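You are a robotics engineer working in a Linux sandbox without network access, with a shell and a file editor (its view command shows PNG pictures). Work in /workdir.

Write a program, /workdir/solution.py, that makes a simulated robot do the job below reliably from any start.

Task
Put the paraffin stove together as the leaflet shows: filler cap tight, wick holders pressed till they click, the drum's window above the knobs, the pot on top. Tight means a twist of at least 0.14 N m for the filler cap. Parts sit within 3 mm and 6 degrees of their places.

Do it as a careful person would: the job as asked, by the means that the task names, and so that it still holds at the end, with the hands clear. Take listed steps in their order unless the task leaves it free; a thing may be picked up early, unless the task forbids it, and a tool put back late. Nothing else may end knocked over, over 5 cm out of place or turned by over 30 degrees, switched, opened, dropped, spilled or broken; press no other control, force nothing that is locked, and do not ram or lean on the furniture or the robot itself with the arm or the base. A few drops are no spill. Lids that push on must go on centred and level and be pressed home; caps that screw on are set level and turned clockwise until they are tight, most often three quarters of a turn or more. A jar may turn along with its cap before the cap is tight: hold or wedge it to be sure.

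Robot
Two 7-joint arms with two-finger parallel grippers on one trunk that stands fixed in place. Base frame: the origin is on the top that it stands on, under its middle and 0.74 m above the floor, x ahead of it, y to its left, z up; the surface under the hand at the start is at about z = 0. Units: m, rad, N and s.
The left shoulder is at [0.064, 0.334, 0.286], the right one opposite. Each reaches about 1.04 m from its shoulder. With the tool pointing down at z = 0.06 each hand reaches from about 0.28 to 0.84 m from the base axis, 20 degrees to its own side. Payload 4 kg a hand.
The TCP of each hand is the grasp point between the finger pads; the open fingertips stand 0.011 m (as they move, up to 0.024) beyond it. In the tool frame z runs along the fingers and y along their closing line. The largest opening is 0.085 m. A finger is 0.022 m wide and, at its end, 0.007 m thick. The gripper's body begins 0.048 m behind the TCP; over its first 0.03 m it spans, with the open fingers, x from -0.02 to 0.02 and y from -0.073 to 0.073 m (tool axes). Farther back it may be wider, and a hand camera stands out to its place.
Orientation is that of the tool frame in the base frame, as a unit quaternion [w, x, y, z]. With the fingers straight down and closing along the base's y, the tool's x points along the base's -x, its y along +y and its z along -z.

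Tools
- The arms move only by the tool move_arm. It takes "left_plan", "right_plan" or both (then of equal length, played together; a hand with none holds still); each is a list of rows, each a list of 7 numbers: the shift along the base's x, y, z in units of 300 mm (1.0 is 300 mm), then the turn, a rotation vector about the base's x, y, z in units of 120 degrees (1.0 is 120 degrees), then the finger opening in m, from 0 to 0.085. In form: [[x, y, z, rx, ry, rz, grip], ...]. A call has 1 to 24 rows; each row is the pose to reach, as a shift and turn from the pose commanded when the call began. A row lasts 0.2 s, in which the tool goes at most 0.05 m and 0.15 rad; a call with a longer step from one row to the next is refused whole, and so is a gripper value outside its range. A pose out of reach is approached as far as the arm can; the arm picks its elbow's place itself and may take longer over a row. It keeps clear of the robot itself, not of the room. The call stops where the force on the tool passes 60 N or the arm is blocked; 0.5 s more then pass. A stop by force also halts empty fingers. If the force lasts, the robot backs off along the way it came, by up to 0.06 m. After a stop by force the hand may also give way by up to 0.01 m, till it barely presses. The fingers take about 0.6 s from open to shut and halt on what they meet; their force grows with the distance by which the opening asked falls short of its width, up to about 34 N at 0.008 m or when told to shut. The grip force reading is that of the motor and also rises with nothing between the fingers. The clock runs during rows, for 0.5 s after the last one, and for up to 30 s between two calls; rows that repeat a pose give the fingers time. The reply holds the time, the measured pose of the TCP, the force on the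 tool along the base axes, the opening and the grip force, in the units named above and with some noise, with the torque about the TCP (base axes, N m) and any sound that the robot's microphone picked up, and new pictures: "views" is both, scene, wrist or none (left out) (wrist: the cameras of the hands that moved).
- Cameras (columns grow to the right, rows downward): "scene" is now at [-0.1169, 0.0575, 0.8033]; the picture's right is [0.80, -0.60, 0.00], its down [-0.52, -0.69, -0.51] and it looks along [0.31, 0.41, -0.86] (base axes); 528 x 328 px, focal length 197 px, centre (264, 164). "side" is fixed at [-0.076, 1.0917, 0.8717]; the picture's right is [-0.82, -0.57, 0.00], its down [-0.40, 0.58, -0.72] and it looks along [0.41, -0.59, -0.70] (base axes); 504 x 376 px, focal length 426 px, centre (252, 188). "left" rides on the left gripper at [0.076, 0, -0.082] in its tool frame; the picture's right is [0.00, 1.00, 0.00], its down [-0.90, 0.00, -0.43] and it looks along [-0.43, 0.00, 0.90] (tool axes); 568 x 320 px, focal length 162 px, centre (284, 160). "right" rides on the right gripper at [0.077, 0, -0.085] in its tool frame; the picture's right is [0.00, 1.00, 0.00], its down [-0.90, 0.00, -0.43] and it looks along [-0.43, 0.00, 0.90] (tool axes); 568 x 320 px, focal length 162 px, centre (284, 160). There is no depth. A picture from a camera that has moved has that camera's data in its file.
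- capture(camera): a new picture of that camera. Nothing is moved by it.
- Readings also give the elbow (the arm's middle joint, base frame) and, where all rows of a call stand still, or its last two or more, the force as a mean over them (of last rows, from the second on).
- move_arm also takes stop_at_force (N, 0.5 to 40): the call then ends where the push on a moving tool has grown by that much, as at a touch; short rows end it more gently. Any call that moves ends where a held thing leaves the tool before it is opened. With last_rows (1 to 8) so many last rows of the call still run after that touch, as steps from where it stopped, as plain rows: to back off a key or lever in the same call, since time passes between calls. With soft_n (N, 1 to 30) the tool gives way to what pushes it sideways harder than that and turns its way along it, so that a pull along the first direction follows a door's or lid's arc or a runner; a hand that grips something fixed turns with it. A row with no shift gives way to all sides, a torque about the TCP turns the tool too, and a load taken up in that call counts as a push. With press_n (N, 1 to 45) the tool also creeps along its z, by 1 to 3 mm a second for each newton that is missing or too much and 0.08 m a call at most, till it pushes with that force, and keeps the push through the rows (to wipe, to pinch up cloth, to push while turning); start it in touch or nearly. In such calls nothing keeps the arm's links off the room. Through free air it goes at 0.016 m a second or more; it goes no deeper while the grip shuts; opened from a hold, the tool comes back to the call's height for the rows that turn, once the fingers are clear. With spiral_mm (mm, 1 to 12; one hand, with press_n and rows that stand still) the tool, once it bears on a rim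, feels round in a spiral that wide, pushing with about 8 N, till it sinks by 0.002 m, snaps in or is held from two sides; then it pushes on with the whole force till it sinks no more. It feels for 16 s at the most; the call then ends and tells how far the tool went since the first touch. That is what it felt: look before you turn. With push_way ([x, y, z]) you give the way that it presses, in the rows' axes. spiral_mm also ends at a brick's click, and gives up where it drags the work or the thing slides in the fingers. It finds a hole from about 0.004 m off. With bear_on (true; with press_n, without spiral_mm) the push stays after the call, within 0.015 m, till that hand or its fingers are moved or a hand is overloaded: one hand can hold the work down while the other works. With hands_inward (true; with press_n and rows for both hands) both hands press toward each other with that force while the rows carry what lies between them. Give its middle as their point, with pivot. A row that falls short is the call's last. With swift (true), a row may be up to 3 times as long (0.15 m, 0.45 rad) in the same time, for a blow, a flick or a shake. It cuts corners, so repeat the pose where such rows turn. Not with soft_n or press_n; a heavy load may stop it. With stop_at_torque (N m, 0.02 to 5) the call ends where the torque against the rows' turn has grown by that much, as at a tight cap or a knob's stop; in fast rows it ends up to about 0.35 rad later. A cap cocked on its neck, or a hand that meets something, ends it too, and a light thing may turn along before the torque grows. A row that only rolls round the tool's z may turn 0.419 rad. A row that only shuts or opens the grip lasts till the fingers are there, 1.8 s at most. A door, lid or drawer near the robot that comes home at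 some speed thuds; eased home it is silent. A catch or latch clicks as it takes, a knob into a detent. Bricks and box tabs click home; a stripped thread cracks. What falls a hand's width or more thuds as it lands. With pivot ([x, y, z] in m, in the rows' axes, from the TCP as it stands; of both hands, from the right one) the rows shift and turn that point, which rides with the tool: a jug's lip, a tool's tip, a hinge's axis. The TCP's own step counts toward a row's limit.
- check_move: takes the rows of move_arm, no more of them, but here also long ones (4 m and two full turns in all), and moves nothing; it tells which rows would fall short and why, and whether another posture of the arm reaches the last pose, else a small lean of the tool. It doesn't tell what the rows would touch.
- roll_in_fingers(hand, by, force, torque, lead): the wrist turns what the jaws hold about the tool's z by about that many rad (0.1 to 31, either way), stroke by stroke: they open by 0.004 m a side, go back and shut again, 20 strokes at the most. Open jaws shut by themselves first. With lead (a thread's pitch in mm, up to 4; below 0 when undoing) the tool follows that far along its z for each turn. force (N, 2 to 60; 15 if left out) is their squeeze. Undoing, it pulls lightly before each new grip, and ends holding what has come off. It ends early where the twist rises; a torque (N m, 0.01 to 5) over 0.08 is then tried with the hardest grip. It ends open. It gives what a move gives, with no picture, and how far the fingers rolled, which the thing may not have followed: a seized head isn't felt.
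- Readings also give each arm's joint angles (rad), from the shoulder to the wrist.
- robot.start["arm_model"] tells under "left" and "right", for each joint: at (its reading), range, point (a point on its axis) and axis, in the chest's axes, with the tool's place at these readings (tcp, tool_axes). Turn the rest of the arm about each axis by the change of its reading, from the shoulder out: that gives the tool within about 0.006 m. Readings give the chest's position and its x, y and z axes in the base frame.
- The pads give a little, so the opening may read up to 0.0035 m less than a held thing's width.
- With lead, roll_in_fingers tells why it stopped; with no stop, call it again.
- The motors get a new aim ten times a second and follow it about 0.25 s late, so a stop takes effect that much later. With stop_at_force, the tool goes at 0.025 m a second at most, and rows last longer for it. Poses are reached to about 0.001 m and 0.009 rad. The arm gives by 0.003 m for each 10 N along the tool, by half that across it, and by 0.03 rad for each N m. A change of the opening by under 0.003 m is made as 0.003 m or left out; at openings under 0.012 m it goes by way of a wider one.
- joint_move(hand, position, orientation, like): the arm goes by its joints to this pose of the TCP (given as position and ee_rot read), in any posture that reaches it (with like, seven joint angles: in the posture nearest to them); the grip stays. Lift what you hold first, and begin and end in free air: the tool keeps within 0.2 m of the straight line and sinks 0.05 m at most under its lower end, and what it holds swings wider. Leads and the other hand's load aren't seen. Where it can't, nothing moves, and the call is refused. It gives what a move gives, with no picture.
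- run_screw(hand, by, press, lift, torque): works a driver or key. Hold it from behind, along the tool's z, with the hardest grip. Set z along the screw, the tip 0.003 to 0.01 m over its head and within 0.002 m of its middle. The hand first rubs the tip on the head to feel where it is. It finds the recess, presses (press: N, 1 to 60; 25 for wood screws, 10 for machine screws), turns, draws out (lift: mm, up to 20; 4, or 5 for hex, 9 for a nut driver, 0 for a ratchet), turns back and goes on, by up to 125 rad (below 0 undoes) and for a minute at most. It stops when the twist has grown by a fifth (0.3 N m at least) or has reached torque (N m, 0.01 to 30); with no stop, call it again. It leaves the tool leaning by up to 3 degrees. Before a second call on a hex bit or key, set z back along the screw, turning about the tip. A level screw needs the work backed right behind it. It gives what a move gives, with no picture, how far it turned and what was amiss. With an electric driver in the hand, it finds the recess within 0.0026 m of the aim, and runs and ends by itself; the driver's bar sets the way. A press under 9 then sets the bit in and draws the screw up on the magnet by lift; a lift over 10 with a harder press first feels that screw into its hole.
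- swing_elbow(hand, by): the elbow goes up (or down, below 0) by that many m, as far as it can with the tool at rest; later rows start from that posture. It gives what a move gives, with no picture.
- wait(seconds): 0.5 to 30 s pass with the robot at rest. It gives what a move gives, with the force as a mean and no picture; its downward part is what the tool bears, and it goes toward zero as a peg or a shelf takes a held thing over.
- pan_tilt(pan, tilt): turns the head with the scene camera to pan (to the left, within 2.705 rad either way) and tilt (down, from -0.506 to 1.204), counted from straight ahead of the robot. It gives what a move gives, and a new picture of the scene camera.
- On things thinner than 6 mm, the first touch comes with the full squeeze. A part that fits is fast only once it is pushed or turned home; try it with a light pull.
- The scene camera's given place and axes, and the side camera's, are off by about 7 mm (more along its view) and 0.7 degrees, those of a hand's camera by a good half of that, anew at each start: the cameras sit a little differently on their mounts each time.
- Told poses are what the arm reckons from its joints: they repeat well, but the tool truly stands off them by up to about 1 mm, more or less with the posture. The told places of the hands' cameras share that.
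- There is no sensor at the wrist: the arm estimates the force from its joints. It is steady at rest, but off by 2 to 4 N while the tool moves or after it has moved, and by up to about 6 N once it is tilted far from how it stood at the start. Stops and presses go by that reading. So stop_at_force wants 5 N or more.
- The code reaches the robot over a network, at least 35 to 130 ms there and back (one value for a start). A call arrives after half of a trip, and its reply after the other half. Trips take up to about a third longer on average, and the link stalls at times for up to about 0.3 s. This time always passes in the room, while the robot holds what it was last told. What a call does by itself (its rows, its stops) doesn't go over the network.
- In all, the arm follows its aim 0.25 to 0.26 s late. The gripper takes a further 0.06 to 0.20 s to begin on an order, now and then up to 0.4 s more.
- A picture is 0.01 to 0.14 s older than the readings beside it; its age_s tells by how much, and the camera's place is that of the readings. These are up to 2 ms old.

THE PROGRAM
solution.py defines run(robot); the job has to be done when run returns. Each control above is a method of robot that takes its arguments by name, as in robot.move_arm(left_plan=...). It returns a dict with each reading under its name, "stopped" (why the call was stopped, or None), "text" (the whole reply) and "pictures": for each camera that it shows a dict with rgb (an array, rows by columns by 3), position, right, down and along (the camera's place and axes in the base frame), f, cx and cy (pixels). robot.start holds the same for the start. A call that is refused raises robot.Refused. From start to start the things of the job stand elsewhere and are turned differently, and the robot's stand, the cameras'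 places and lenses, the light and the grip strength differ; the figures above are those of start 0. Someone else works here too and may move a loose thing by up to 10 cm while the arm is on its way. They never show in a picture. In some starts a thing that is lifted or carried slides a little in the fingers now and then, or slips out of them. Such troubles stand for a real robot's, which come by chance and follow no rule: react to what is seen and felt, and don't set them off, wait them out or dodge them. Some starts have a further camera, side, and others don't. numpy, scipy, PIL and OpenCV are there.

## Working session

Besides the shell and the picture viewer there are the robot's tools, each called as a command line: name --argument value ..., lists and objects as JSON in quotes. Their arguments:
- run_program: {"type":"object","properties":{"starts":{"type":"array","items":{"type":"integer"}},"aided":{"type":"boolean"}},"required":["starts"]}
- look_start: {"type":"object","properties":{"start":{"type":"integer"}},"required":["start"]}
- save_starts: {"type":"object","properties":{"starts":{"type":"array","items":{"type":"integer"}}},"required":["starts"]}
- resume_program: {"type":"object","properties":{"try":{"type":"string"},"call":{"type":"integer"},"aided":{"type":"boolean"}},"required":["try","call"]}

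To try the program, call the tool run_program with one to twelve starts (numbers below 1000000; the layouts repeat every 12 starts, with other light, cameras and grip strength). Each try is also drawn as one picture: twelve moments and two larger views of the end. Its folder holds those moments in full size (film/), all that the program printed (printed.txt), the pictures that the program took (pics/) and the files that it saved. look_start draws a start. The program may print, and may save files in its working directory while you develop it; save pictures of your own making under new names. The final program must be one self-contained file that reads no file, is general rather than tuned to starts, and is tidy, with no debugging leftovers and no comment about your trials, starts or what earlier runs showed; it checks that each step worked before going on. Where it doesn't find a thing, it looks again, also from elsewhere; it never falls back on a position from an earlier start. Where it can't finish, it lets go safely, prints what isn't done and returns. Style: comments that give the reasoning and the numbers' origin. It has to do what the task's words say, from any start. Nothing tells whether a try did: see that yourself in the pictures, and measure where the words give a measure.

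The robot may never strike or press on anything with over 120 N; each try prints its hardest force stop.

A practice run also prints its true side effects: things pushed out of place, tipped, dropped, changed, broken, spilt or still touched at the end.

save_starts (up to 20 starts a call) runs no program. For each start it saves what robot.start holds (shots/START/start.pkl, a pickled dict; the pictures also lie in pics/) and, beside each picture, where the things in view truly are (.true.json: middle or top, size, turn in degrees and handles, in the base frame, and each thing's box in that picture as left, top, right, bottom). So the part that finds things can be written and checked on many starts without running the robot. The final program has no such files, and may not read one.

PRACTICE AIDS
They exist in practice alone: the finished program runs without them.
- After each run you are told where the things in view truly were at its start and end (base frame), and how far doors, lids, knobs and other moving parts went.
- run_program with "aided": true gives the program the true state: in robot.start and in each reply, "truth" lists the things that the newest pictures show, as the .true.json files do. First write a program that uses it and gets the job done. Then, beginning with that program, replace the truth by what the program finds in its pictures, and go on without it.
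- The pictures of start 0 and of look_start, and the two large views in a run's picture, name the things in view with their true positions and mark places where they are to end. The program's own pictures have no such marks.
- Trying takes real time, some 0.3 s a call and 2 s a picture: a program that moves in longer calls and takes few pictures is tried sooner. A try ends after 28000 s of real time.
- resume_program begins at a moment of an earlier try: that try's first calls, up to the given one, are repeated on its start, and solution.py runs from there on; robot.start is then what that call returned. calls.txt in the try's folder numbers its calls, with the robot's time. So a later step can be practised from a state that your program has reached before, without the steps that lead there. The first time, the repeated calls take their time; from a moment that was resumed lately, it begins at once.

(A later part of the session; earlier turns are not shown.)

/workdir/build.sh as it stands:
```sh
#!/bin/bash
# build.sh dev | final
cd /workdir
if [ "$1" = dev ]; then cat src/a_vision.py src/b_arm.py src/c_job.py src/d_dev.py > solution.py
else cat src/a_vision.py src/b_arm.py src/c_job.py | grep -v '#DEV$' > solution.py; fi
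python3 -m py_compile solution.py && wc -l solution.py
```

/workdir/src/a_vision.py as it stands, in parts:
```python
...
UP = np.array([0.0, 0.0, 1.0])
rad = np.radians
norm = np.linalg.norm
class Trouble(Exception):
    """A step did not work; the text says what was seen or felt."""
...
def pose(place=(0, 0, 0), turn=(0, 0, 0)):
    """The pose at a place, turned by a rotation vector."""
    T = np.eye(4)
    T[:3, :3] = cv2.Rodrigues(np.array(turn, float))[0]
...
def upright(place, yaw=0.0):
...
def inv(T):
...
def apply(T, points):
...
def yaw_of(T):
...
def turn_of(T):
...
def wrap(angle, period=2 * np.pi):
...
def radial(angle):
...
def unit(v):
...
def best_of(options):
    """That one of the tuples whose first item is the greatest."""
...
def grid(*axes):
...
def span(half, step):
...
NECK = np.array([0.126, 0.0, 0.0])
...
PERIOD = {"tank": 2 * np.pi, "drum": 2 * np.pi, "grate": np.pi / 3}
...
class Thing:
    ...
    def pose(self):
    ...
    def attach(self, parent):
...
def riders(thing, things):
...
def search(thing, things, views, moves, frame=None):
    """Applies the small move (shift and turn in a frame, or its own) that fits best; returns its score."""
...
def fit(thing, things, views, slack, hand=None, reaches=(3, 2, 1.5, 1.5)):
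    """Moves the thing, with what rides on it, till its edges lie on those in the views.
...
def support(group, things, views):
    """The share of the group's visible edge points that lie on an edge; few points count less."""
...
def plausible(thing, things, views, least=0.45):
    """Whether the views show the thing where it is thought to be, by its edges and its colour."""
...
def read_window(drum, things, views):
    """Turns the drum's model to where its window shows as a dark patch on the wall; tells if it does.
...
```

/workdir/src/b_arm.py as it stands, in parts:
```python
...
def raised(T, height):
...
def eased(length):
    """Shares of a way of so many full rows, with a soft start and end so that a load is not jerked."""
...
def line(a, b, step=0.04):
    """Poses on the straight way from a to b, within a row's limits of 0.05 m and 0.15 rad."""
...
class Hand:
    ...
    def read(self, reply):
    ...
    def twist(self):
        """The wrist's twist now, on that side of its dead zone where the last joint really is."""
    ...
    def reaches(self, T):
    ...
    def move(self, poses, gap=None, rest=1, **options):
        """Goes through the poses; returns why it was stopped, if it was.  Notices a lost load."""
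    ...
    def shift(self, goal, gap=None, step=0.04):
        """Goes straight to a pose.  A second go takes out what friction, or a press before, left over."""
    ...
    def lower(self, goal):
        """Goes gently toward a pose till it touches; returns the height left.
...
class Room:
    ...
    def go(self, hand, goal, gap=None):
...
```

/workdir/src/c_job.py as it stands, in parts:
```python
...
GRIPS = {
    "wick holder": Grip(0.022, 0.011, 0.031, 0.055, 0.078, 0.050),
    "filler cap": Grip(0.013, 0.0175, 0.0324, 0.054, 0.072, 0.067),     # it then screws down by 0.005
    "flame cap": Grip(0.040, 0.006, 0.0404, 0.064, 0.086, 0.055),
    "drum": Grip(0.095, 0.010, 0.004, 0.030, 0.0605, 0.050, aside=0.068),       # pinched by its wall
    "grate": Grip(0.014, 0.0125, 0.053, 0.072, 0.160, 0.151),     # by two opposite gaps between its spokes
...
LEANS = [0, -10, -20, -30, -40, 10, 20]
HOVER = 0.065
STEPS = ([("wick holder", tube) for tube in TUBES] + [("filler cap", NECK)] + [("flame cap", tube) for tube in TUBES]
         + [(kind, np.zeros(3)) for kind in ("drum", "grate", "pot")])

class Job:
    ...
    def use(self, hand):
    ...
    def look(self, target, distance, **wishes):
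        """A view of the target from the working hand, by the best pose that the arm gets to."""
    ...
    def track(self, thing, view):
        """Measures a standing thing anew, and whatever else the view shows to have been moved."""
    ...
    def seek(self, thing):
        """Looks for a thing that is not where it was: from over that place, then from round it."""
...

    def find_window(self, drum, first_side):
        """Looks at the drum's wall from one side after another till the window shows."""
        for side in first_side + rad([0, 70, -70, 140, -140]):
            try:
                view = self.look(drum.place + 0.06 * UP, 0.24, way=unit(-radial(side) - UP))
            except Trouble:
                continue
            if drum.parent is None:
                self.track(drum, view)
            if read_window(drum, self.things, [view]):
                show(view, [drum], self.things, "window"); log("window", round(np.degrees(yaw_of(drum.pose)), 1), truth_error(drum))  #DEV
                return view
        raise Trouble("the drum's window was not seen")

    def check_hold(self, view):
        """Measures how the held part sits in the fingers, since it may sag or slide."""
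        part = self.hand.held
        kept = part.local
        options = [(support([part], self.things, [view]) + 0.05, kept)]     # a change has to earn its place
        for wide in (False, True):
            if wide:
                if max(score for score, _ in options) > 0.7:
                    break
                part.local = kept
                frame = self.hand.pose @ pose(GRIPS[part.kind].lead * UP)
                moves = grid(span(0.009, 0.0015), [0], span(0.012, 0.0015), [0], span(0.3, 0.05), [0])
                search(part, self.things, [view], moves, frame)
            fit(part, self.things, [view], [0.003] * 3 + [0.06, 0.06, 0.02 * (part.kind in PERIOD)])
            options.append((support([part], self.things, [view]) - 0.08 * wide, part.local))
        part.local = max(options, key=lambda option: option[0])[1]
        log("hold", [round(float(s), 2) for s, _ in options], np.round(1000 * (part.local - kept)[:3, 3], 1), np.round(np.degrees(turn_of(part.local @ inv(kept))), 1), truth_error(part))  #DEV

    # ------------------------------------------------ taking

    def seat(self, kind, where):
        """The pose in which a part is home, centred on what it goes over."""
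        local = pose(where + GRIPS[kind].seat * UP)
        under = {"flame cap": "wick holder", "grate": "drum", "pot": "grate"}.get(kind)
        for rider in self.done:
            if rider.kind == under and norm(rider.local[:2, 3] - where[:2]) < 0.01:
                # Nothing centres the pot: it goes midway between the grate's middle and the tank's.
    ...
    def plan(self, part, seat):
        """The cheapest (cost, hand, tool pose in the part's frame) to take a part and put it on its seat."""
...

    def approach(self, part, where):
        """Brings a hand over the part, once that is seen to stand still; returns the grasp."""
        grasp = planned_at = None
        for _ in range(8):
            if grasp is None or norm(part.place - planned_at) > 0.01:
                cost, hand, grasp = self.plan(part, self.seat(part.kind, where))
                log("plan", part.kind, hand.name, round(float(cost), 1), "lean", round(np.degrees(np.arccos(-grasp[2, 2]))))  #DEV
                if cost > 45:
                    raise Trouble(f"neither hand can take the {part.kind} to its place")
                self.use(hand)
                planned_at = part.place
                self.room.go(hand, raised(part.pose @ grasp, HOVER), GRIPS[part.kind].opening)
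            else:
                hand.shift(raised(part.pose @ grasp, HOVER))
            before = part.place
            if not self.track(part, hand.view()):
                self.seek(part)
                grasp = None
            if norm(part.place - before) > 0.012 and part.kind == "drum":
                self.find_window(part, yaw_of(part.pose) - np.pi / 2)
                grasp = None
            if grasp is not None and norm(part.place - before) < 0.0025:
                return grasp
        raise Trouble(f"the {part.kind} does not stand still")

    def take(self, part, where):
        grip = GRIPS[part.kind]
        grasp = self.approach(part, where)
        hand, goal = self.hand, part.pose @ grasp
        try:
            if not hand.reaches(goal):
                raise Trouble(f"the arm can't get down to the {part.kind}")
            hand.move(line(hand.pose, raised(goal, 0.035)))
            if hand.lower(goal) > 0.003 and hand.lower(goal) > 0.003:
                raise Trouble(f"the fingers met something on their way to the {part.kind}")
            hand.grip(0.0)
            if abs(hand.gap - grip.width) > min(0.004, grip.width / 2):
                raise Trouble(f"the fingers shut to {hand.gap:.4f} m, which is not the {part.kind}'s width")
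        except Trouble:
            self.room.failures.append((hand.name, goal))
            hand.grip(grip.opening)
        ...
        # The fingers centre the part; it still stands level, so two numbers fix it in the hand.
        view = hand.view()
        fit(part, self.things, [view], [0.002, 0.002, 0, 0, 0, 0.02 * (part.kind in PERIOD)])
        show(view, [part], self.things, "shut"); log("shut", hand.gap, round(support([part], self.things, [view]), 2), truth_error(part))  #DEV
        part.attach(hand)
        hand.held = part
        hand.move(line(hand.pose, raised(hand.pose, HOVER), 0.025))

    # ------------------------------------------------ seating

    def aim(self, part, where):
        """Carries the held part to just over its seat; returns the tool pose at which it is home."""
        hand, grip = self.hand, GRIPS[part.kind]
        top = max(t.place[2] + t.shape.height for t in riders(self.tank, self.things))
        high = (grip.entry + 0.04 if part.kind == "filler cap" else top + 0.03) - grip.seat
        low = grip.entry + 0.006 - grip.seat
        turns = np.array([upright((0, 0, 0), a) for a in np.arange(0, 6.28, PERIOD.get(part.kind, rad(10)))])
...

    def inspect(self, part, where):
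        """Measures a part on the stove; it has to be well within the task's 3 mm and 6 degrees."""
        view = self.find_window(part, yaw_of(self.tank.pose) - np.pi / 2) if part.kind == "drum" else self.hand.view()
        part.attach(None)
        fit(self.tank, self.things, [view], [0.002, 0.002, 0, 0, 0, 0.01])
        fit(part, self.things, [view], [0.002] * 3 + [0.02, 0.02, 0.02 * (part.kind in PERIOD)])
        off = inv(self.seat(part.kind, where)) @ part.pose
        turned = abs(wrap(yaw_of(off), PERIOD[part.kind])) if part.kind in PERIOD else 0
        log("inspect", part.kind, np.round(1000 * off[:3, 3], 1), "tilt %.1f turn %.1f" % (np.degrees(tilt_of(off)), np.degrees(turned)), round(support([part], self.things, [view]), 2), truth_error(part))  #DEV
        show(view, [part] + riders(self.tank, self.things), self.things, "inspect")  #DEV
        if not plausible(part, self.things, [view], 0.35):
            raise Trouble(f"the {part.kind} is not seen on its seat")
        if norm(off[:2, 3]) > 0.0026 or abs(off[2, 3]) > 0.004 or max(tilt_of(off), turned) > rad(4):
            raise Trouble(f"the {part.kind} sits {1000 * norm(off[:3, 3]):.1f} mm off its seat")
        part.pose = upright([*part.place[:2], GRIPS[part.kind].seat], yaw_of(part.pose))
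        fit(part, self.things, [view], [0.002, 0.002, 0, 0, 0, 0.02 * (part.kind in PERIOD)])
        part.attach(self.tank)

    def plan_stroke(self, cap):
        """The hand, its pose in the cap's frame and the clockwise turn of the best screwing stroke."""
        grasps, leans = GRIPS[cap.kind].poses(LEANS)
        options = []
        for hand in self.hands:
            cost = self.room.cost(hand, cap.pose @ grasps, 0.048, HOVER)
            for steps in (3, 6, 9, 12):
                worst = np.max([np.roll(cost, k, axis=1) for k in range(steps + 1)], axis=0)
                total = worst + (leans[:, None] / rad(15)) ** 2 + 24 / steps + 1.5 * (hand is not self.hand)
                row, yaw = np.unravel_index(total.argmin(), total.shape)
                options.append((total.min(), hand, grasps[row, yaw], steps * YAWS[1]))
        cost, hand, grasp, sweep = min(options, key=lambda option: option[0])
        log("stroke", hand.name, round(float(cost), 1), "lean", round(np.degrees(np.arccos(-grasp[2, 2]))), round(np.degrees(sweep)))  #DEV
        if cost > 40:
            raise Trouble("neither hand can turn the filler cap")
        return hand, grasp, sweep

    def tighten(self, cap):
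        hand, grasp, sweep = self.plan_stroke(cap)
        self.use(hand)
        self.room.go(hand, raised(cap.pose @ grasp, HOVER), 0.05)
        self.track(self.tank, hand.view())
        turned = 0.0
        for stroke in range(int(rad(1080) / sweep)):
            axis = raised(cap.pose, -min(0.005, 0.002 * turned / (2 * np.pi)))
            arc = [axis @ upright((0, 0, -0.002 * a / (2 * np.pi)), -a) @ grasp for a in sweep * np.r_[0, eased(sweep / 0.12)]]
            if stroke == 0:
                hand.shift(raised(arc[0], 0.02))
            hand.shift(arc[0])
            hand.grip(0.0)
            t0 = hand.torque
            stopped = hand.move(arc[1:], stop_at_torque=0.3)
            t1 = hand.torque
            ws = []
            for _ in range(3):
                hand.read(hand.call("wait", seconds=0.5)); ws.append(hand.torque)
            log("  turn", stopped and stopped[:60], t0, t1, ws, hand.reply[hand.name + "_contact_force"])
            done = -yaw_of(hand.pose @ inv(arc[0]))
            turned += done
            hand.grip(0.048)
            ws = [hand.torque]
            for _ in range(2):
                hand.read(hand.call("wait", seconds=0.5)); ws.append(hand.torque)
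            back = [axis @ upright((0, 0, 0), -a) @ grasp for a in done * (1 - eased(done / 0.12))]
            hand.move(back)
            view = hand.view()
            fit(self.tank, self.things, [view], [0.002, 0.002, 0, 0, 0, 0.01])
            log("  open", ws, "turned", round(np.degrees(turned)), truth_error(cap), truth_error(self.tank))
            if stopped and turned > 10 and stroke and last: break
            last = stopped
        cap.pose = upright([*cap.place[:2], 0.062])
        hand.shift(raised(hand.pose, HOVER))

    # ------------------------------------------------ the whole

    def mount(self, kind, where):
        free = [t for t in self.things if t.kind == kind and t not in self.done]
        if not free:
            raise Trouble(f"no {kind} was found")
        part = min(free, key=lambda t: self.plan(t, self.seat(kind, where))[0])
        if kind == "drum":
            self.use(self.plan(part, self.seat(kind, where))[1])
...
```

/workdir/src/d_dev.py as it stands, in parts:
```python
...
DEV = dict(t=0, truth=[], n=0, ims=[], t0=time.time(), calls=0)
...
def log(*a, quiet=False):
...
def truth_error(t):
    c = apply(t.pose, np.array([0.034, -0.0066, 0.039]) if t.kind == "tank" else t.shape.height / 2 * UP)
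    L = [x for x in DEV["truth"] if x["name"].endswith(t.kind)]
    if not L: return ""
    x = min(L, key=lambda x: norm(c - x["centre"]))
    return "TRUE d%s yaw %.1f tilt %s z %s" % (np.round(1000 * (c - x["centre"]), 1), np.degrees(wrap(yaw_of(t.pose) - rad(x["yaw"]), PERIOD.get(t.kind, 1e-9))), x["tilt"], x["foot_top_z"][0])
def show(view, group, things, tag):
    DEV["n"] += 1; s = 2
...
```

```bash
cd /workdir && python3 - <<'E'
s=open('src/c_job.py').read()
def swap(a,b,new):
    global s
    i=s.index(a);j=s.index(b,i);s=s[:i]+new+s[j:]
swap('    def find_window(','    def check_hold(','''    def find_window(self, drum, side):
        """Looks at the drum's wall from one side, then squarely at where the window is or may be."""
        views, found = [], False
        for _ in range(4):
            try:
                views.append(self.look(drum.place + 0.07 * radial(side) + 0.06 * UP, 0.17,
                                       way=unit(-radial(side) - 0.7 * UP)))
            except Trouble:
                side += rad(60)
                continue
            if not self.track(drum.parent or drum, views[-1]):
                raise Trouble("the drum is not where it was")
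            again, found = found, read_window(drum, self.things, views[-1:])
            if not found:
                read_window(drum, self.things, views)
            show(views[-1], [drum], self.things, "window"); log("window", found, round(np.degrees(yaw_of(drum.pose)), 1), truth_error(drum))  #DEV
            last, side = side, yaw_of(drum.pose) - np.pi / 2
            if found and (again or abs(wrap(side - last)) < rad(20)):
                return views[-1]
        return None

''')
swap('    def approach(','    # ------------------------------------------------ seating','''    def approach(self, part, where):
        """Brings open fingers round the part in stages, seeing at each that it still stands there."""
        grip, grasp, stage = GRIPS[part.kind], None, 0
        for _ in range(16):
            if grasp is None:
                cost, hand, grasp = self.plan(part, self.seat(part.kind, where))
                log("plan", part.kind, hand.name, round(float(cost), 1), "lean", round(np.degrees(np.arccos(-grasp[2, 2]))))  #DEV
                if cost > 45:
                    raise Trouble(f"neither hand can take the {part.kind} to its place")
                self.use(hand)
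                self.room.go(hand, raised(part.pose @ grasp, HOVER), grip.opening)
                stage, free = 0, hand.reaches(part.pose @ grasp)
            elif stage < 2:
                hand.shift(raised(part.pose @ grasp, (HOVER, 0.036)[stage]))
            else:
                free = hand.lower(part.pose @ grasp) < 0.003
            before = part.pose
            seen = self.track(part, hand.view())
            moved = norm(part.place - before[:3, 3])
            if seen and free and stage == 2 and moved < 0.004:
                part.pose = before      # measured from above it is surer than from between the fingers
                return grasp
            if seen and free and moved < (0.0025 if stage else 0.005):
                stage += 1
                continue
            if stage:
                hand.shift(raised(hand.pose, before[2, 3] + grasp[2, 3] + HOVER - hand.pose[2, 3]))
            if not seen:
                self.seek(part)
            elif not free and moved < 0.004:
                self.room.failures.append((hand.name, before @ grasp))
            if part.kind == "drum" and (moved > 0.012 or not seen):
                self.find_window(part, yaw_of(part.pose) - np.pi / 2)
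            if moved > 0.01 or not (seen and free):
                grasp = None
            stage = 0
        raise Trouble(f"the fingers could not be brought round the {part.kind}")

    def take(self, part, where):
        grip = GRIPS[part.kind]
        grasp = self.approach(part, where)
        hand = self.hand
        hand.grip(0.0)
        if abs(hand.gap - grip.width) > min(0.004, grip.width / 2):
            gap = hand.gap
            self.room.failures.append((hand.name, hand.pose))
            hand.grip(grip.opening)
            hand.shift(raised(hand.pose, HOVER))
            raise Trouble(f"the fingers shut to {gap:.4f} m, which is not the {part.kind}'s width")
        part.attach(hand)
        part.local[1, 3] = inv(grasp)[1, 3]     # the fingers have centred it between them
        hand.held = part
        view = hand.view(); show(view, [part], self.things, "shut"); log("shut", hand.gap, round(support([part], self.things, [view]), 2), truth_error(part), truth_local(part))  #DEV
        hand.move(line(hand.pose, raised(hand.pose, HOVER), 0.025))

''')
swap('    def check_hold(','    # ------------------------------------------------ taking','''    def check_hold(self, view):
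        """Measures how the held part sits in the fingers, since it may sag or slide."""
        part = self.hand.held
        kept = part.local
        options = [(support([part], self.things, [view]) + 0.12, kept)]     # a change has to earn its place
        for wide in (False, True):
            if wide:
                if best_of(options)[0] > 0.7:
                    break
                part.local = kept
                frame = self.hand.pose @ pose(GRIPS[part.kind].lead * UP)
                moves = grid(span(0.009, 0.0015), [0], span(0.012, 0.0015), [0], span(0.3, 0.05), [0])
                search(part, self.things, [view], moves, frame)
            fit(part, self.things, [view], [0.002] * 3 + [0.06, 0.06, 0.02 * (part.kind in PERIOD)])
            options.append((support([part], self.things, [view]) - 0.08 * wide, part.local))
        part.local = best_of(options)[1]
        log("hold", [round(float(s), 2) for s, _ in options], np.round(1000 * (part.local - kept)[:3, 3], 1), np.round(np.degrees(turn_of(part.local @ inv(kept))), 1), truth_error(part), truth_local(part))  #DEV

''')
swap('    def inspect(','    def plan_stroke(','''    def inspect(self, part, where):
        """Measures a part on the stove; it has to be well within the task's 3 mm and 6 degrees.

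        The camera looks aslant, so a part that sits too high shows as standing aside.
        """
        view = self.find_window(part, yaw_of(self.tank.pose) - np.pi / 2) if part.kind == "drum" else self.hand.view()
        if view is None:
            raise Trouble("the drum's window is not seen over the knobs")
        fit(self.tank, self.things, [view], [0.002, 0.002, 0, 0, 0, 0.01])
        fit(part, self.things, [view], [0.002, 0.002, 0, 0, 0, 0.02 * (part.kind in PERIOD)])
        off = inv(self.seat(part.kind, where)) @ part.pose
        turned = abs(wrap(yaw_of(off), PERIOD[part.kind])) if part.kind in PERIOD else 0
        log("inspect", part.kind, np.round(1000 * off[:2, 3], 1), "turn %.1f" % np.degrees(turned), round(support([part], self.things, [view]), 2), truth_error(part))  #DEV
        show(view, riders(self.tank, self.things), self.things, "inspect")  #DEV
        if not plausible(part, self.things, [view], 0.35):
            raise Trouble(f"the {part.kind} is not seen on its seat")
        if norm(off[:2, 3]) > 0.0026 or turned > rad(4):
            raise Trouble(f"the {part.kind} sits {1000 * norm(off[:2, 3]):.1f} mm and "
                          f"{np.degrees(turned):.0f} degrees off its seat")

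''')
swap('    def tighten(','    # ------------------------------------------------ the whole','''    def tighten(self, cap):
        """Screws the filler cap down in strokes, till two in a row are stopped by the twist."""
        hand, grasp, sweep = self.plan_stroke(cap)
        self.use(hand)
        self.room.go(hand, raised(cap.pose @ grasp, HOVER), 0.05)
        self.track(self.tank, hand.view())
        hand.shift(raised(cap.pose @ grasp, 0.02))
        turned, stops = 0.0, 0
        while stops < 2:
            if turned > rad(1300):
                raise Trouble("the filler cap does not get tight")
            cap.local = pose(NECK + max(0.067 - PITCH * turned, 0.062) * UP) @ upright((0, 0, 0), yaw_of(cap.local))
            axis = cap.pose
            hand.shift(axis @ grasp)
            hand.grip(0.0)
            arc = [axis @ upright(-PITCH * a * UP, -a) @ grasp for a in sweep * eased(sweep / 0.12)]
            t0 = hand.torque  #DEV
            stopped = hand.move(arc, stop_at_torque=0.3)
            t1 = hand.torque  #DEV
            angle = -yaw_of(hand.pose @ inv(axis @ grasp))
            turned += angle
            stops = (stops + 1 if angle < rad(30) else 1) if stopped else 0
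            hand.grip(0.048)
            hand.move([axis @ upright((0, 0, 0), -a) @ grasp for a in angle * (1 - eased(angle / 0.12))])
            view = hand.view()
            fit(self.tank, self.things, [view], [0.002, 0.002, 0, 0, 0, 0.01])
            log("  turn", round(np.degrees(angle)), round(np.degrees(turned)), bool(stopped), t0, t1, truth_yaw(cap), truth_error(self.tank), quiet=not stopped)  #DEV
        hand.shift(raised(hand.pose, HOVER))

''')
s=s.replace('HOVER = 0.065\n','HOVER = 0.065\nPITCH = 0.002 / (2 * np.pi)     # of the filler cap\'s thread, per rad\n')
open('src/c_job.py','w').write(s)
s=open('src/d_dev.py').read()
s=s.replace('''    return "TRUE d%s yaw %.1f tilt %s z %s" % (np.round(1000 * (c - x["centre"]), 1), np.degrees(wrap(yaw_of(t.pose) - rad(x["yaw"]), PERIOD.get(t.kind, 1e-9))), x["tilt"], x["foot_top_z"][0])
''','''    DEV["x"] = x
    return "T%s" % np.round(1000 * (c - x["centre"]), 1) + (" yaw %.1f" % np.degrees(wrap(yaw_of(t.pose) - rad(x["yaw"]), PERIOD[t.kind])) if t.kind in PERIOD else "") + (" tilt %s" % x["tilt"] if x["tilt"] else "")
def truth_local(t):
    return "L%s" % np.round(1000 * apply(inv(t.parent.pose), np.array(DEV["x"]["centre"])), 1) if truth_error(t) else ""
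def truth_yaw(t):
    return "yaw %s z %s" % (DEV["x"]["yaw"], DEV["x"]["foot_top_z"][0]) if truth_error(t) else ""
''')
open('src/d_dev.py','w').write(s)
E
./build.sh dev; cat > lg.sh <<'E'
#!/bin/bash
# lg.sh run-number [grep -v pattern]
f=$(ls -d /workdir/runs/$1_*)/log.txt
grep -v '^~' $f | grep -vE "${2:-calibrate [0-9]|found|track tank}" | sed -E 's/ +/ /g; s/\[ /[/g; s/ \]/]/g; s/\[-?0\. -?0\. -?0\.\] \[-?0\. -?0\. -?0\.\]/same/' | cut -c1-170
E
chmod +x lg.sh
```

```text
1504 solution.py
```

run_program --starts '[1,2]' --aided true

```text
start 1: the program ran to its end; ended at 556 s after 340 calls; force stops 0; side effects: none; picture: runs/013_start1/film.png
truly, at the start (base frame, m): stove tank middle [0.307, 0.464, 0.039], turned -95.0 degrees; flame cap middle [0.301, 0.219, 0.034], turned -89.0 degrees; flame cap middle [0.302, 0.149, 0.034], turned -89.0 degrees; flame cap middle [0.303, 0.079, 0.034], turned -89.0 degrees; stove drum middle [0.392, 0.842, 0.061], turned -33.0 degrees; pot grate middle [0.268, 0.723, 0.017], turned -83.0 degrees; stone dizi pot middle [0.403, 0.108, 0.06], turned -89.0 degrees; wick holder middle [0.226, 0.218, 0.024], turned -89.0 degrees; wick holder middle [0.227, 0.148, 0.024], turned -89.0 degrees; wick holder middle [0.228, 0.078, 0.024], turned -89.0 degrees; filler cap middle [0.264, 0.021, 0.017], turned -89.0 degrees; stove leaflet middle [0.66, 0.4, 0.133], turned -91.0 degrees; right stove tray middle [0.358, 0.126, 0.007], turned -89.0 degrees; left stove tray middle [0.351, 0.785, 0.007], turned -83.0 degrees; yellow t-shirt middle [0.201, -0.159, 0.033], its own corners (two of the hem, then the upper outer ends) [[0.137, -0.154, 0.001], [0.175, -0.164, 0.001], [0.226, -0.252, 0.001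], [0.151, -0.08, 0.001]], the middle of its top edge [0.298, -0.175, 0.002], 22% lying open
truly, at the end (base frame, m): stove tank middle [0.26, 0.414, 0.039], turned -92.0 degrees; flame cap middle [0.25, 0.415, 0.083], turned -41.0 degrees; flame cap middle [0.253, 0.478, 0.083], turned -21.0 degrees; flame cap middle [0.306, 0.445, 0.083], turned -21.0 degrees; stove drum middle [0.27, 0.447, 0.105], turned -93.0 degrees; pot grate middle [0.271, 0.447, 0.162], turned -93.0 degrees; stone dizi pot middle [0.27, 0.446, 0.227], turned -32.0 degrees; wick holder middle [0.249, 0.415, 0.068], turned -42.0 degrees; wick holder middle [0.306, 0.445, 0.068], turned -62.0 degrees; wick holder middle [0.252, 0.479, 0.068], turned 9.0 degrees; filler cap middle [0.264, 0.321, 0.073], turned 139.0 degrees; folded red t-shirt middle [0.151, -0.54, 0.01], turned -91.0 degrees; left stove tray middle [0.351, 0.785, 0.007], turned -83.0 degrees
The stove is together.

start 2: the program ran to its end; ended at 730 s after 453 calls; force stops 0; side effects: none; picture: runs/013_start2/film.png
truly, at the start (base frame, m): stove tank middle [0.266, 0.004, 0.039], turned -106.0 degrees; flame cap middle [0.273, -0.226, 0.034], turned -92.0 degrees; flame cap middle [0.27, -0.295, 0.034], turned -92.0 degrees; flame cap middle [0.268, -0.365, 0.034], turned -92.0 degrees; stove drum middle [0.378, 0.405, 0.061], turned -44.0 degrees; pot grate middle [0.232, 0.313, 0.017], turned -94.0 degrees; stone dizi pot middle [0.369, -0.341, 0.06], turned -92.0 degrees; wick holder middle [0.198, -0.223, 0.024], turned -92.0 degrees; wick holder middle [0.196, -0.293, 0.024], turned -92.0 degrees; wick holder middle [0.193, -0.362, 0.024], turned -92.0 degrees; filler cap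 middle [0.226, -0.421, 0.017], turned -92.0 degrees; stove leaflet middle [0.629, -0.036, 0.133], turned -90.0 degrees; right stove tray middle [0.325, -0.32, 0.007], turned -92.0 degrees; yellow t-shirt middle [0.152, -0.609, 0.033], its own corners (two of the hem, then the upper outer ends) [[0.087, -0.604, 0.001], [0.125, -0.613, 0.001], [0.176, -0.702, 0.001], [0.102, -0.53, 0.001]], the middle of its top edge [0.248, -0.625, 0.002], 22% lying open
truly, at the end (base frame, m): stove tank middle [0.266, 0.004, 0.039], turned -106.0 degrees; flame cap middle [0.317, 0.023, 0.083], turned -69.0 degrees; flame cap middle [0.273, 0.069, 0.083], turned -58.0 degrees; flame cap middle [0.255, 0.007, 0.083], turned 22.0 degrees; stove drum middle [0.282, 0.034, 0.105], turned -109.0 degrees; pot grate middle [0.281, 0.034, 0.162], turned -106.0 degrees; stone dizi pot middle [0.282, 0.033, 0.227], turned -29.0 degrees; wick holder middle [0.318, 0.023, 0.068], turned -127.0 degrees; wick holder middle [0.274, 0.069, 0.068], turned -7.0 degrees; wick holder middle [0.256, 0.008, 0.068], turned -38.0 degrees; filler cap middle [0.248, -0.088, 0.073], turned -174.0 degrees; yellow t-shirt middle [0.152, -0.609, 0.033], its own corners (two of the hem, then the upper outer ends) [[0.087, -0.604, 0.001], [0.125, -0.613, 0.001], [0.176, -0.702, 0.001], [0.102, -0.53, 0.001]], the middle of its top edge [0.248, -0.625, 0.002], 22% lying open
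Trying again: the flame cap sits 2.7 mm and 0 degrees off its seat.
Trying again: the grate could not be brought over its seat.
Trying again: the grate could not be brought over its seat.
Trying again: the grate could not be brought over its seat.
The stove is together.
```

```bash
cd /workdir; sed -i 's#runs/$1_\*)#runs/*_start$1 | tail -1)#' lg.sh; ./lg.sh 1 "calibrate [0-9]|found|track tank|plan|put|track (wick|flame)|HEARD snap|down|shut" | tail -62
```

```text
 51.3 c20 mount [0.077 0.0013 -0.0882] 0.69
 51.3 c20 trays [[0.37 0.13 0.]
 [0.38 0.84 0.]]
 120.5 c51 hold [0.57, 0.52, 0.47] same T[0.4 -0. -0.4] L[0.8 -0.1 15.3]
 123.5 c55 hold [0.64, 0.58, 0.5] same T[0.1 0.1 -0.2] L[1.1 -0.1 15.4]
 134.9 c62 inspect wick holder [-0.1 -0.2] turn 0.0 0.69 T[-0.7 -0.2 0.]
 153.7 c75 hold [0.74, 0.62] same T[-0.3 0.2 -0.2] L[1.2 0.1 14.7]
 155.6 c78 hold [0.87, 0.79] same T[-0.1 0.2 -0.5] tilt 1 L[1.2 -0.1 14.4]
 169.2 c87 inspect wick holder [0.2 0.2] turn 0.0 0.76 T[-0.4 0.3 0.]
 187.9 c100 hold [0.7, 0.6] same T[-0.2 -0.2 -0.6] L[1.1 -0. 14.8]
 190.9 c104 hold [0.49, 0.38, 0.31] same T[-0.2 -0. -0.4] L[1. 0.1 15.1]
 204.6 c113 inspect wick holder [0.2 -0.2] turn 0.0 0.77 T[-0. 0.2 0.]
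 212.8 c117 track filler cap [0.2638 0.0215 0.006] moved [-0. 1.9 0.] 0.79 T[-0.2 0.5 -0.5]
 214.6 c119 track filler cap [0.2637 0.0216 0.006] moved [-0.1 0.1 0.] 0.74 T[-0.3 0.6 -0.5]
 217.6 c121 track filler cap [0.2636 0.0211 0.006] moved [-0.1 -0.5 0.] 0.74 T[-0.4 0.1 -0.5]
 224.4 c126 hold [0.85, 0.88] [-0.7 0.3 1.8] [0.4 0.8 -0.1] T[-1.8 0.6 -1.7] L[1.4 0.2 19.9]
 227.3 c130 hold [0.71, 0.6] same T[-1.7 0.8 -1.] tilt 1 L[1.5 0.5 20.5]
 231.8 c134 inspect filler cap [-0. -1.5] turn 0.0 0.67 T[-0.2 -0.6 -0.5]
 231.8 c134 stroke left 5.4 lean 20 120
 332.1 c180 move l [0.271 0.322 0.092] err [3.7 5.7 0.7] F [0.7, 3.0, 0.9] gap 0.0323 q [-0.2 0.5 -0.3 2.2 0.1 0.8 -0.2] tw 0.1 {'stop_at_torque': 0.3} stopped in row 10 
 336.0 c183 turn 52 772 True -0.27 0.01 yaw -92.0 z 0.063 T[0.7 -0.8 -0.] yaw 0.1
 355.7 c192 move l [0.27 0.325 0.092] err [2.5 9.2 1.1] F [1.1, 0.4, 0.3] gap 0.0323 q [-0.4 0.4 -0.2 2.3 -0.1 0.7 -0.4] tw 0.3 {'stop_at_torque': 0.3} stopped in row 5 (
 358.6 c195 turn 19 911 True -0.11 -0.28 yaw 141.0 z 0.062 T[0.7 -0.8 -0.] yaw 0.0
 363.4 c199 move l [0.267 0.325 0.091] err [0.5 9.7 0.3] F [1.3, -1.0, -0.4] gap 0.0326 q [-0.4 0.4 -0.2 2.4 -0.2 0.7 -0.5] tw 0.4 {'stop_at_torque': 0.3} stopped in row 
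 365.4 c202 turn 3 914 True -0.16 -0.35 yaw 139.0 z 0.062 T[0.7 -0.6 -0.] yaw -0.0
 387.6 c217 hold [0.74, 0.61] same T[-0.8 0.1 -0.5] L[0.8 0.3 17.4]
 389.5 c220 hold [0.73, 0.66] same T[-0.5 -0.1 -0.3] L[0.7 -0. 17.6]
 395.2 c224 inspect flame cap [0.5 -0.1] turn 0.0 0.78 T[-0.3 -0.7 -0.5]
 414.3 c237 hold [0.92, 0.8] same T[-0.3 -0.2 0.] L[2.5 -0.2 17.7]
 417.3 c241 hold [0.92, 0.82] same T[0.3 -0.3 -0.4] L[1.9 -0.4 17.4]
 425.1 c247 inspect flame cap [0.5 -0.1] turn 0.0 0.64 T[-0.7 0.2 -0.5]
 441.3 c260 hold [0.85, 0.75] same T[0.2 0.2 -0.6] L[2. -0. 17.7]
 444.3 c264 hold [0.97, 0.84] same T[-0.6 0.4 -0.2] L[2.5 0.8 18.1]
 451.4 c269 inspect flame cap [-0.8 0.6] turn 0.0 0.76 T[0. 0.8 -0.5]
 460.4 c272 track drum [0.3914 0.8425 0.006] moved [-0.5 -0.7 0.] 0.69 T[-0.6 0.5 0.] yaw 33.0
 460.4 c272 window True -32.2 T[-0.6 0.5 0.] yaw 0.8
 468.5 c276 track drum [0.3923 0.8422 0.006] moved [0.9 -0.3 0.] 0.93 T[0.3 0.2 0.] yaw 0.8
 471.3 c279 track drum [0.3922 0.8425 0.006] moved [-0.1 0.3 0.] 0.81 T[0.2 0.5 0.] yaw 0.8
 474.2 c281 track drum [0.3924 0.8418 0.006] moved [0.2 -0.7 0.] 0.74 T[0.4 -0.2 0.] yaw 0.8
 482.0 c286 hold [0.67, 0.92] [0.1 0.9 0.6] [-0.1 0. -0.] T[-0.5 -0.1 -0.] yaw 1.1 tilt 1 L[0.4 -67.3 51.]
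 484.9 c290 hold [1.01, 0.9] same T[0. -0.4 0.5] yaw 0.6 L[-0.1 -67.7 51.5]
 497.1 c296 window True -92.6 T[-0.4 0.8 0.] yaw 0.4
 497.1 c296 inspect drum [-0.8 1.] turn 0.6 0.8 T[-0.4 0.8 0.] yaw 0.4
 504.8 c300 track grate [0.2681 0.7229 0.006] moved [-0.5 0. 0.] 0.89 T[0.1 -0.1 0.] yaw 0.3
 506.7 c302 track grate [0.2679 0.7229 0.006] moved [-0.2 0. 0.] 0.79 T[-0.1 -0.1 0.] yaw 0.3
 509.7 c304 track grate [0.2681 0.7228 0.006] moved [0.1 -0.1 0.] 0.74 T[0.1 -0.2 0.] yaw 0.3
 517.7 c309 hold [0.61, 0.73] [0.6 0.2 0.5] [0. -0.5 -0.1] T[-0. -0.5 0.1] yaw 0.1 L[0.4 -0.2 16.]
 520.8 c313 hold [0.83, 0.75] same T[-0.3 -0.5 -0.6] yaw 0.7 L[0.7 -0.1 15.3]
 528.7 c320 inspect grate [-0.1 0.1] turn 0.1 0.8 T[-0. -0.6 0.] yaw 1.0
 533.1 c323 track pot [0.4031 0.1081 0.006] moved [0.1 -0.5 0.] 0.85 T[0.1 0.1 0.]
 534.9 c325 track pot [0.4031 0.1082 0.006] moved [0.1 0.1 0.] 0.88 T[0.1 0.2 0.]
 537.8 c327 track pot [0.403 0.1082 0.006] moved [-0.1 0. 0.] 0.78 T[0. 0.2 0.]
 546.7 c332 hold [0.43, 0.3, 0.22] same T[0.2 -0.3 -0.4] L[-0.4 -0.1 40.2]
 548.4 c335 hold [0.41, 0.29, 0.21] same T[0.4 -0.3 -0.3] L[-0.6 -0.3 40.3]
 553.3 c339 inspect pot [-0.2 0.2] turn 0.0 0.39 T[0.4 0.2 -0.]
 555.7 c340 END real 370 s, cpu 44 s
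```

```bash
cd /workdir; ./lg.sh 2 "calibrate [0-9]|found|track tank|put|track (wick|flame)|HEARD snap|down|shut|plan (wick|flame)" | awk '!(/hold/ && $1<470)' | head -70
```

```text
 38.7 c15 mount [0.0758 0.0058 -0.0813] 0.79
 38.7 c15 trays [[0.37 0.36 0.]
 [0.33 -0.31 0.]]
 129.6 c75 track filler cap [0.2254 -0.422 0.006] moved [1.4 -0.8 0.] 0.59 T[-0.6 -1. -0.5]
 149.7 c90 plan filler cap right 1.6 lean 20
 155.9 c93 track filler cap [0.2257 -0.4206 0.006] moved [0.3 1.4 0.] 0.76 T[-0.3 0.4 -0.5]
 157.6 c95 track filler cap [0.2258 -0.4205 0.006] moved [0.1 0. 0.] 0.8 T[-0.2 0.5 -0.5]
 160.5 c97 track filler cap [0.2262 -0.4209 0.006] moved [0.5 -0.3 0.] 0.71 T[0.2 0.1 -0.5]
 176.5 c110 inspect filler cap [1. -0.7] turn 0.0 0.57 T[-1.1 -0.3 -0.5]
 176.5 c110 stroke right 3.7 lean 0 120
 206.5 c122 move r [0.248 -0.087 0.096] err [1.1 -0.2 0.] F [1.5, 0.8, 2.0] gap 0.0324 q [1.4 0.4 0.6 2.3 -0.4 0.6 0.1] tw -0.4 {'stop_at_torque': 0.3} stopped in row 14 
 211.0 c125 turn 80 200 True -0.13 0.09 yaw 162.0 z 0.066 T[1.6 -1.2 0.] yaw -0.9
 288.4 c158 move r [0.248 -0.088 0.092] err [1.1 -0.3 0.] F [0.2, -0.1, 2.0] gap 0.0324 q [1.4 0.4 0.6 2.3 -0.4 0.6 0.] tw -0.5 {'stop_at_torque': 0.3} stopped in row 15 
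 293.3 c161 turn 88 889 True -0.03 0.0 yaw -167.0 z 0.062 T[2. -1.3 0.] yaw -1.0
 297.1 c164 move r [0.247 -0.087 0.093] err [-0. -0.1 1.1] F [-0.8, 1.2, 0.8] gap 0.0324 q [1. 0.4 0.2 2.3 -0.1 0.5 1.1] tw 0.9 {'stop_at_torque': 0.3} stopped in row 3 (
 299.8 c167 turn 7 896 True 0.0 -0.15 yaw -174.0 z 0.062 T[2.1 -1.2 0.] yaw -1.1
 325.2 c187 inspect flame cap [-1.8 0.7] turn 0.0 0.67 T[1.4 2.1 -0.5]
 350.5 c207 inspect flame cap [-2.2 -1.5] turn 0.0 0.64 T[0. 1.1 -0.5]
 350.5 c208 T[0. 1.1 -0.5]
 372.9 c229 inspect flame cap [-2.2 -1.1] turn 0.0 0.61 T[-0.1 1.6 -0.5]
 402.4 c250 inspect flame cap [-1.8 1.3] turn 0.0 0.63 T[2. 1. -0.5]
 409.7 c252 track drum [0.3785 0.4045 0.006] moved [0.6 -0.6 0.] 0.69 T[0.5 -0.5 0.] yaw 44.1
 409.7 c252 window True -40.9 T[0.5 -0.5 0.] yaw 3.1
 409.7 c252 plan drum right 3.0 lean 20
 414.7 c255 track drum [0.3774 0.4049 0.006] moved [-1.2 0.4 0.] 0.95 T[-0.6 -0.1 0.] yaw 3.1
 417.4 c258 track drum [0.3774 0.4049 0.006] moved [0. 0. 0.] 0.85 T[-0.6 -0.1 0.] yaw 3.1
 420.3 c260 track drum [0.3779 0.4051 0.006] moved [0.5 0.2 0.] 0.78 T[-0.1 0.1 0.] yaw 3.1
 424.4 c263 route right 4.5 (0.2, 0, 0.017, 1.9, -1.14)
 444.5 c276 window True -110.2 T[-0.8 -1.3 0.] yaw -1.2
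 444.5 c276 inspect drum [-1. -0.3] turn 0.5 0.76 T[-0.8 -1.3 0.] yaw -1.2
 444.5 c276 plan grate right 0.0 lean 0
 450.9 c279 track grate [0.232 0.3125 0.006] moved [0.2 -1. 0.] 0.85 T[-0. -0.5 0.] yaw -0.8
 452.8 c281 track grate [0.2323 0.3127 0.006] moved [0.3 0.2 0.] 0.82 T[0.3 -0.3 0.] yaw -0.8
 455.8 c283 track grate [0.2323 0.3127 0.006] moved [-0. 0.1 0.] 0.76 T[0.3 -0.3 0.] yaw -0.7
 459.6 c286 route right 4.2 (0.2, 0, 0.022, 2.6, -0.26)
 472.5 c292 hold [0.88, 0.76] same T[-0.5 0.2 0.4] yaw 0.1 tilt 1 L[0.2 0.4 16.]
 481.7 c297 hold [0.88, 0.76] same T[0.2 0.2 0.1] yaw 0.1 tilt 1 L[0. -0.2 15.7]
 488.6 c301 hold [0.88, 0.76] same T[0.3 0.5 -0.2] yaw 0.1 L[-0.3 -0.2 15.4]
 496.7 c305 hold [0.87, 0.76] same T[0.3 0.4 -0.3] yaw 0.1 L[-0.2 -0.2 15.3]
 506.1 c310 hold [0.89, 0.76] same T[-0.2 0.5 0.1] yaw -0.6 L[-0.2 0.3 15.7]
 513.7 c314 hold [0.87, 0.75] same T[0.2 -0.2 0.5] yaw -0.2 L[0.4 -0.3 16.1]
 521.2 c319 hold [0.88, 0.76] same T[0.2 0.5 0.1] yaw -0.6 L[-0.2 -0.1 15.7]
 529.2 c324 hold [0.88, 0.75] same T[0.4 0.2 0.4] yaw -0.2 tilt 1 L[-0. -0.4 16.]
 538.1 c328 hold [0.87, 0.74] same T[-0.3 0.1 -0.2] yaw -0.2 L[0.2 0.3 15.4]
 543.7 c331 T[-0.1 0. 0.2] yaw -0.2
 545.8 c333 hold [0.88, 0.73] same T[0.4 0.1 0.8] yaw -0.2 tilt 1 L[0. -0.4 16.4]
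 553.9 c337 hold [0.89, 0.76] same T[-0.1 -0.1 0.3] yaw -0.7 L[0.4 0. 15.9]
 561.4 c341 hold [0.88, 0.75] same T[-0. -0.2 -0.] yaw -0.3 L[0.4 -0.1 15.6]
 568.8 c345 hold [0.89, 0.77] same T[0.2 0. -0.3] yaw -0.6 L[0.2 -0.3 15.3]
 577.0 c350 hold [0.89, 0.76] same T[-0. 0.5 -0.2] yaw -0.3 tilt 1 L[-0.2 0.1 15.4]
 583.5 c354 hold [0.87, 0.75] same T[-0.2 0.4 0.3] yaw -0.8 L[-0.1 0.3 15.9]
 591.7 c359 hold [0.87, 0.75] same T[0.1 -0.1 -0.] yaw -0.8 L[0.3 -0.2 15.6]
 599.5 c364 hold [0.89, 0.74] same T[0.3 0.5 -0.2] yaw -0.8 L[-0.3 -0.2 15.4]
 607.7 c369 hold [0.89, 0.75] same T[0.4 0.2 -0.3] yaw -0.9 L[-0.1 -0.3 15.3]
 615.3 c373 hold [0.89, 0.77] same T[-0.2 0.5 -0.2] yaw -0.4 L[-0.1 0.3 15.4]
 620.3 c376 T[-0. -0. -0.1] yaw 0.1
 622.4 c378 hold [0.87, 0.75] same T[-0.2 -0.5 -0.] yaw 0.1 L[0.8 -0.1 15.6]
 630.0 c383 hold [0.89, 0.76] same T[-0.3 0.1 0.7] yaw -0.6 L[0.3 0.2 16.3]
 637.9 c387 hold [0.88, 0.76] same T[0.2 -0.3 0.6] yaw 0.1 L[0.5 -0.4 16.2]
 645.8 c391 hold [0.89, 0.75] same T[-0. 0.4 -0.1] yaw -0.6 L[-0.1 0.1 15.5]
 653.3 c396 hold [0.87, 0.74] same T[0. -0. -0.2] yaw -0.4 tilt 1 L[0.3 -0.1 15.4]
 661.1 c401 hold [0.88, 0.74] same T[0.1 0.3 0.7] yaw 0.1 L[-0. -0.1 16.3]
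 667.4 c405 hold [0.88, 0.75] same T[0.4 -0.1 0.7] yaw -0.1 L[0.3 -0.5 16.3]
 674.9 c409 hold [0.89, 0.76] same T[0.5 0.1 -0.2] yaw -0.3 L[0. -0.5 15.4]
 683.1 c414 hold [0.89, 0.76] same T[-0.2 -0.1 -0.1] yaw -0.9 tilt 1 L[0.4 0.1 15.5]
 689.8 c418 hold [0.88, 0.75] same T[-0.6 0.3 0.5] yaw -0.4 L[0.1 0.6 16.1]
 689.8 c420 T[-0.6 -0.7 -0.5] yaw -0.4
 691.1 c422 hold [0.88, 0.75] same T[-0.6 -0.6 -0.2] yaw -0.4 L[1. 0.3 15.4]
 693.4 c426 hold [0.84, 0.75] same T[-0.2 -0.4 0.4] yaw -0.5 tilt 1 L[0.7 0. 16.]
 700.3 c432 inspect grate [-0.1 -0.] turn 0.2 0.81 T[0.2 -0.1 0.] yaw -0.5
```

```bash
cd /workdir/runs/013_start2; awk '$2+0>=459 && $2+0<=490' log.txt | cut -c1-330 | grep -v pic; grep -A8 -E "check_move" replies.txt | sed -n '/== c293/,+6p' | cut -c1-600;  grep "track tank" log.txt | sed -E 's/ +/ /g' | cut -c1-130 | awk 'NR<18'; grep "track tank" ../013_start1/log.txt | sed -E 's/ +/ /g' | cut -c1-130 | head -5
```

```text
~ 459.6 c286 move r [0.232 0.313 0.097] err [-0.2 -0.2 -0.4] F [0.5, 1.1, -3.8] gap 0.0532 q [ 1.2  1.1 -0.2  0.8  0.2  1.3  0.1] tw 0.2  
~ 463.5 c287 move r [0.281 0.032 0.217] err [-0.2 -0.3  0. ] F [-0.5, 0.0, -3.9] gap 0.0532 q [ 0.9  0.4 -0.2  1.7  0.1  1.1  0.1] tw 0.2  
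~ 470.5 c289 move r [0.282 0.032 0.296] err [ 0.4 -0.2 -0.2] F [-0.1, 0.3, -4.2] gap 0.0532 q [ 0.9  0.3 -0.2  1.5  0.1  1.3  0.1] tw 0.2  
~ 470.5 c290 route right 0.0 (0, 0, 0.03, 0.0, 0.03)
~ 472.5 c291 move r [0.281 0.032 0.217] err [ 0.  -0.3  0.4] F [0.0, 1.2, -4.8] gap 0.0532 q [ 0.9  0.4 -0.2  1.7  0.1  1.   0.2] tw 0.2  
~ 478.7 c293 move r [0.282 0.033 0.297] err [0.3 0.9 0.4] F [0.0, 1.2, -5.3] gap 0.0532 q [ 0.9  0.3 -0.2  1.5  0.1  1.3  0.2] tw 0.2  
~ 479.7 c294 move r [0.281 0.032 0.296] err [-0.1 -0.3 -0.7] F [-0.1, 1.2, -5.0] gap 0.0532 q [ 0.9  0.3 -0.2  1.5  0.1  1.3  0.2] tw 0.2  
~ 479.7 c295 route right 0.0 (0, 0, 0.03, 0.0, -0.0)
~ 481.7 c296 move r [0.281 0.032 0.217] err [-0.  -0.4  0.1] F [-0.1, 1.9, -1.8] gap 0.0532 q [ 0.9  0.4 -0.2  1.7  0.1  1.   0.2] tw 0.2  
~ 486.6 c298 move r [0.281 0.032 0.297] err [-0.1  0.2 -0. ] F [0.3, -0.2, -3.4] gap 0.0532 q [ 0.9  0.3 -0.2  1.6  0.1  1.3  0.2] tw 0.2  
~ 486.6 c299 route right 0.0 (0, 0, 0.03, 0.0, 0.0)
~ 488.6 c300 move r [0.281 0.032 0.216] err [ 0.1 -0.1 -0.2] F [-0.8, 2.0, -3.3] gap 0.0532 q [ 0.9  0.4 -0.2  1.7  0.1  1.1  0.2] tw 0.2  
 75.2 c35 track tank [0.2826 0.0333 0. ] moved [0.2 0.3 0. ] 0.82 T[ 0.5 -1.4 0. ] yaw -0.8
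 76.5 c38 track tank [0.2827 0.0335 0. ] moved [0.1 0.2 0. ] 0.84 T[ 0.6 -1.2 0. ] yaw -0.8
 104.8 c57 track tank [0.2821 0.0332 0. ] moved [-0.4 -0.2 0. ] 0.75 T[-0.1 -1.4 0. ] yaw -0.8
 106.6 c60 track tank [0.2822 0.0334 0. ] moved [0.1 0.2 0. ] 0.82 T[ 0.1 -1.3 0. ] yaw -0.7
 135.9 c80 track tank [0.2828 0.033 0. ] moved [ 0.6 -0.5 0. ] 0.76 T[ 0.6 -1.6 0. ] yaw -0.7
 138.1 c83 track tank [0.2828 0.0334 0. ] moved [0. 0.4 0. ] 0.78 T[ 0.7 -1.3 0. ] yaw -0.6
 168.9 c102 track tank [0.2839 0.0331 0. ] moved [ 1. -0. 0.] 0.8 T[ 1.7 -1.5 0. ] yaw -0.8
 170.8 c105 track tank [0.2841 0.0334 0. ] moved [0.2 0.3 0. ] 0.73 T[ 1.9 -1.2 0. ] yaw -0.8
 181.4 c112 track tank [0.2837 0.0332 0. ] moved [-0.4 0.1 0. ] 0.63 T[ 1.6 -1.5 0. ] yaw -0.6
 318.4 c180 track tank [0.2825 0.0335 0. ] moved [-1.9 0.1 0. ] 0.73 T[ 0.4 -1.2 0. ] yaw -0.7
 319.7 c183 track tank [0.2824 0.0337 0. ] moved [-0. 0.3 0. ] 0.76 T[ 0.5 -1. 0. ] yaw -0.4
 341.9 c199 track tank [0.2822 0.0332 0. ] moved [-0.2 -0.5 0. ] 0.71 T[ 0.2 -1.5 0. ] yaw -0.5
 344.6 c203 track tank [0.2824 0.0335 0. ] moved [0.2 0.2 0. ] 0.76 T[ 0.4 -1.2 0. ] yaw -0.6
 363.5 c220 track tank [0.2812 0.0335 0. ] moved [-1.2 0.7 0. ] 0.58 T[-1.1 -1. 0. ] yaw -1.2
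 366.3 c224 track tank [0.2817 0.0333 0. ] moved [ 0.5 -0.3 0. ] 0.69 T[-0.4 -1.4 0. ] yaw -0.8
 393.9 c242 track tank [0.2826 0.0325 0. ] moved [ 0.6 -0. 0. ] 0.54 T[ 0.6 -2.2 0. ] yaw -0.5
 395.8 c245 track tank [0.2825 0.0325 0. ] moved [-0.1 0.1 0. ] 0.51 T[ 0.5 -2.2 0. ] yaw -0.4
 120.5 c51 track tank [0.269 0.4457 0. ] moved [ 0.3 -0.3 0. ] 0.81 T[ 1.3 -2. -0. ] yaw 0.1
 123.5 c55 track tank [0.2691 0.4457 0. ] moved [ 0.1 -0.1 0. ] 0.82 T[ 1.3 -2.1 -0. ] yaw -0.0
 153.7 c75 track tank [0.2693 0.4468 0. ] moved [0.8 0.8 0. ] 0.76 T[ 1.5 -0.9 -0. ] yaw -0.1
 155.6 c78 track tank [0.2686 0.4469 0. ] moved [-0.7 0.1 0. ] 0.79 T[ 1. -0.9 -0. ] yaw 0.2
 187.9 c100 track tank [0.2688 0.4469 0. ] moved [-0. 0. 0.] 0.7 T[ 1. -0.8 -0. ] yaw 0.1
```

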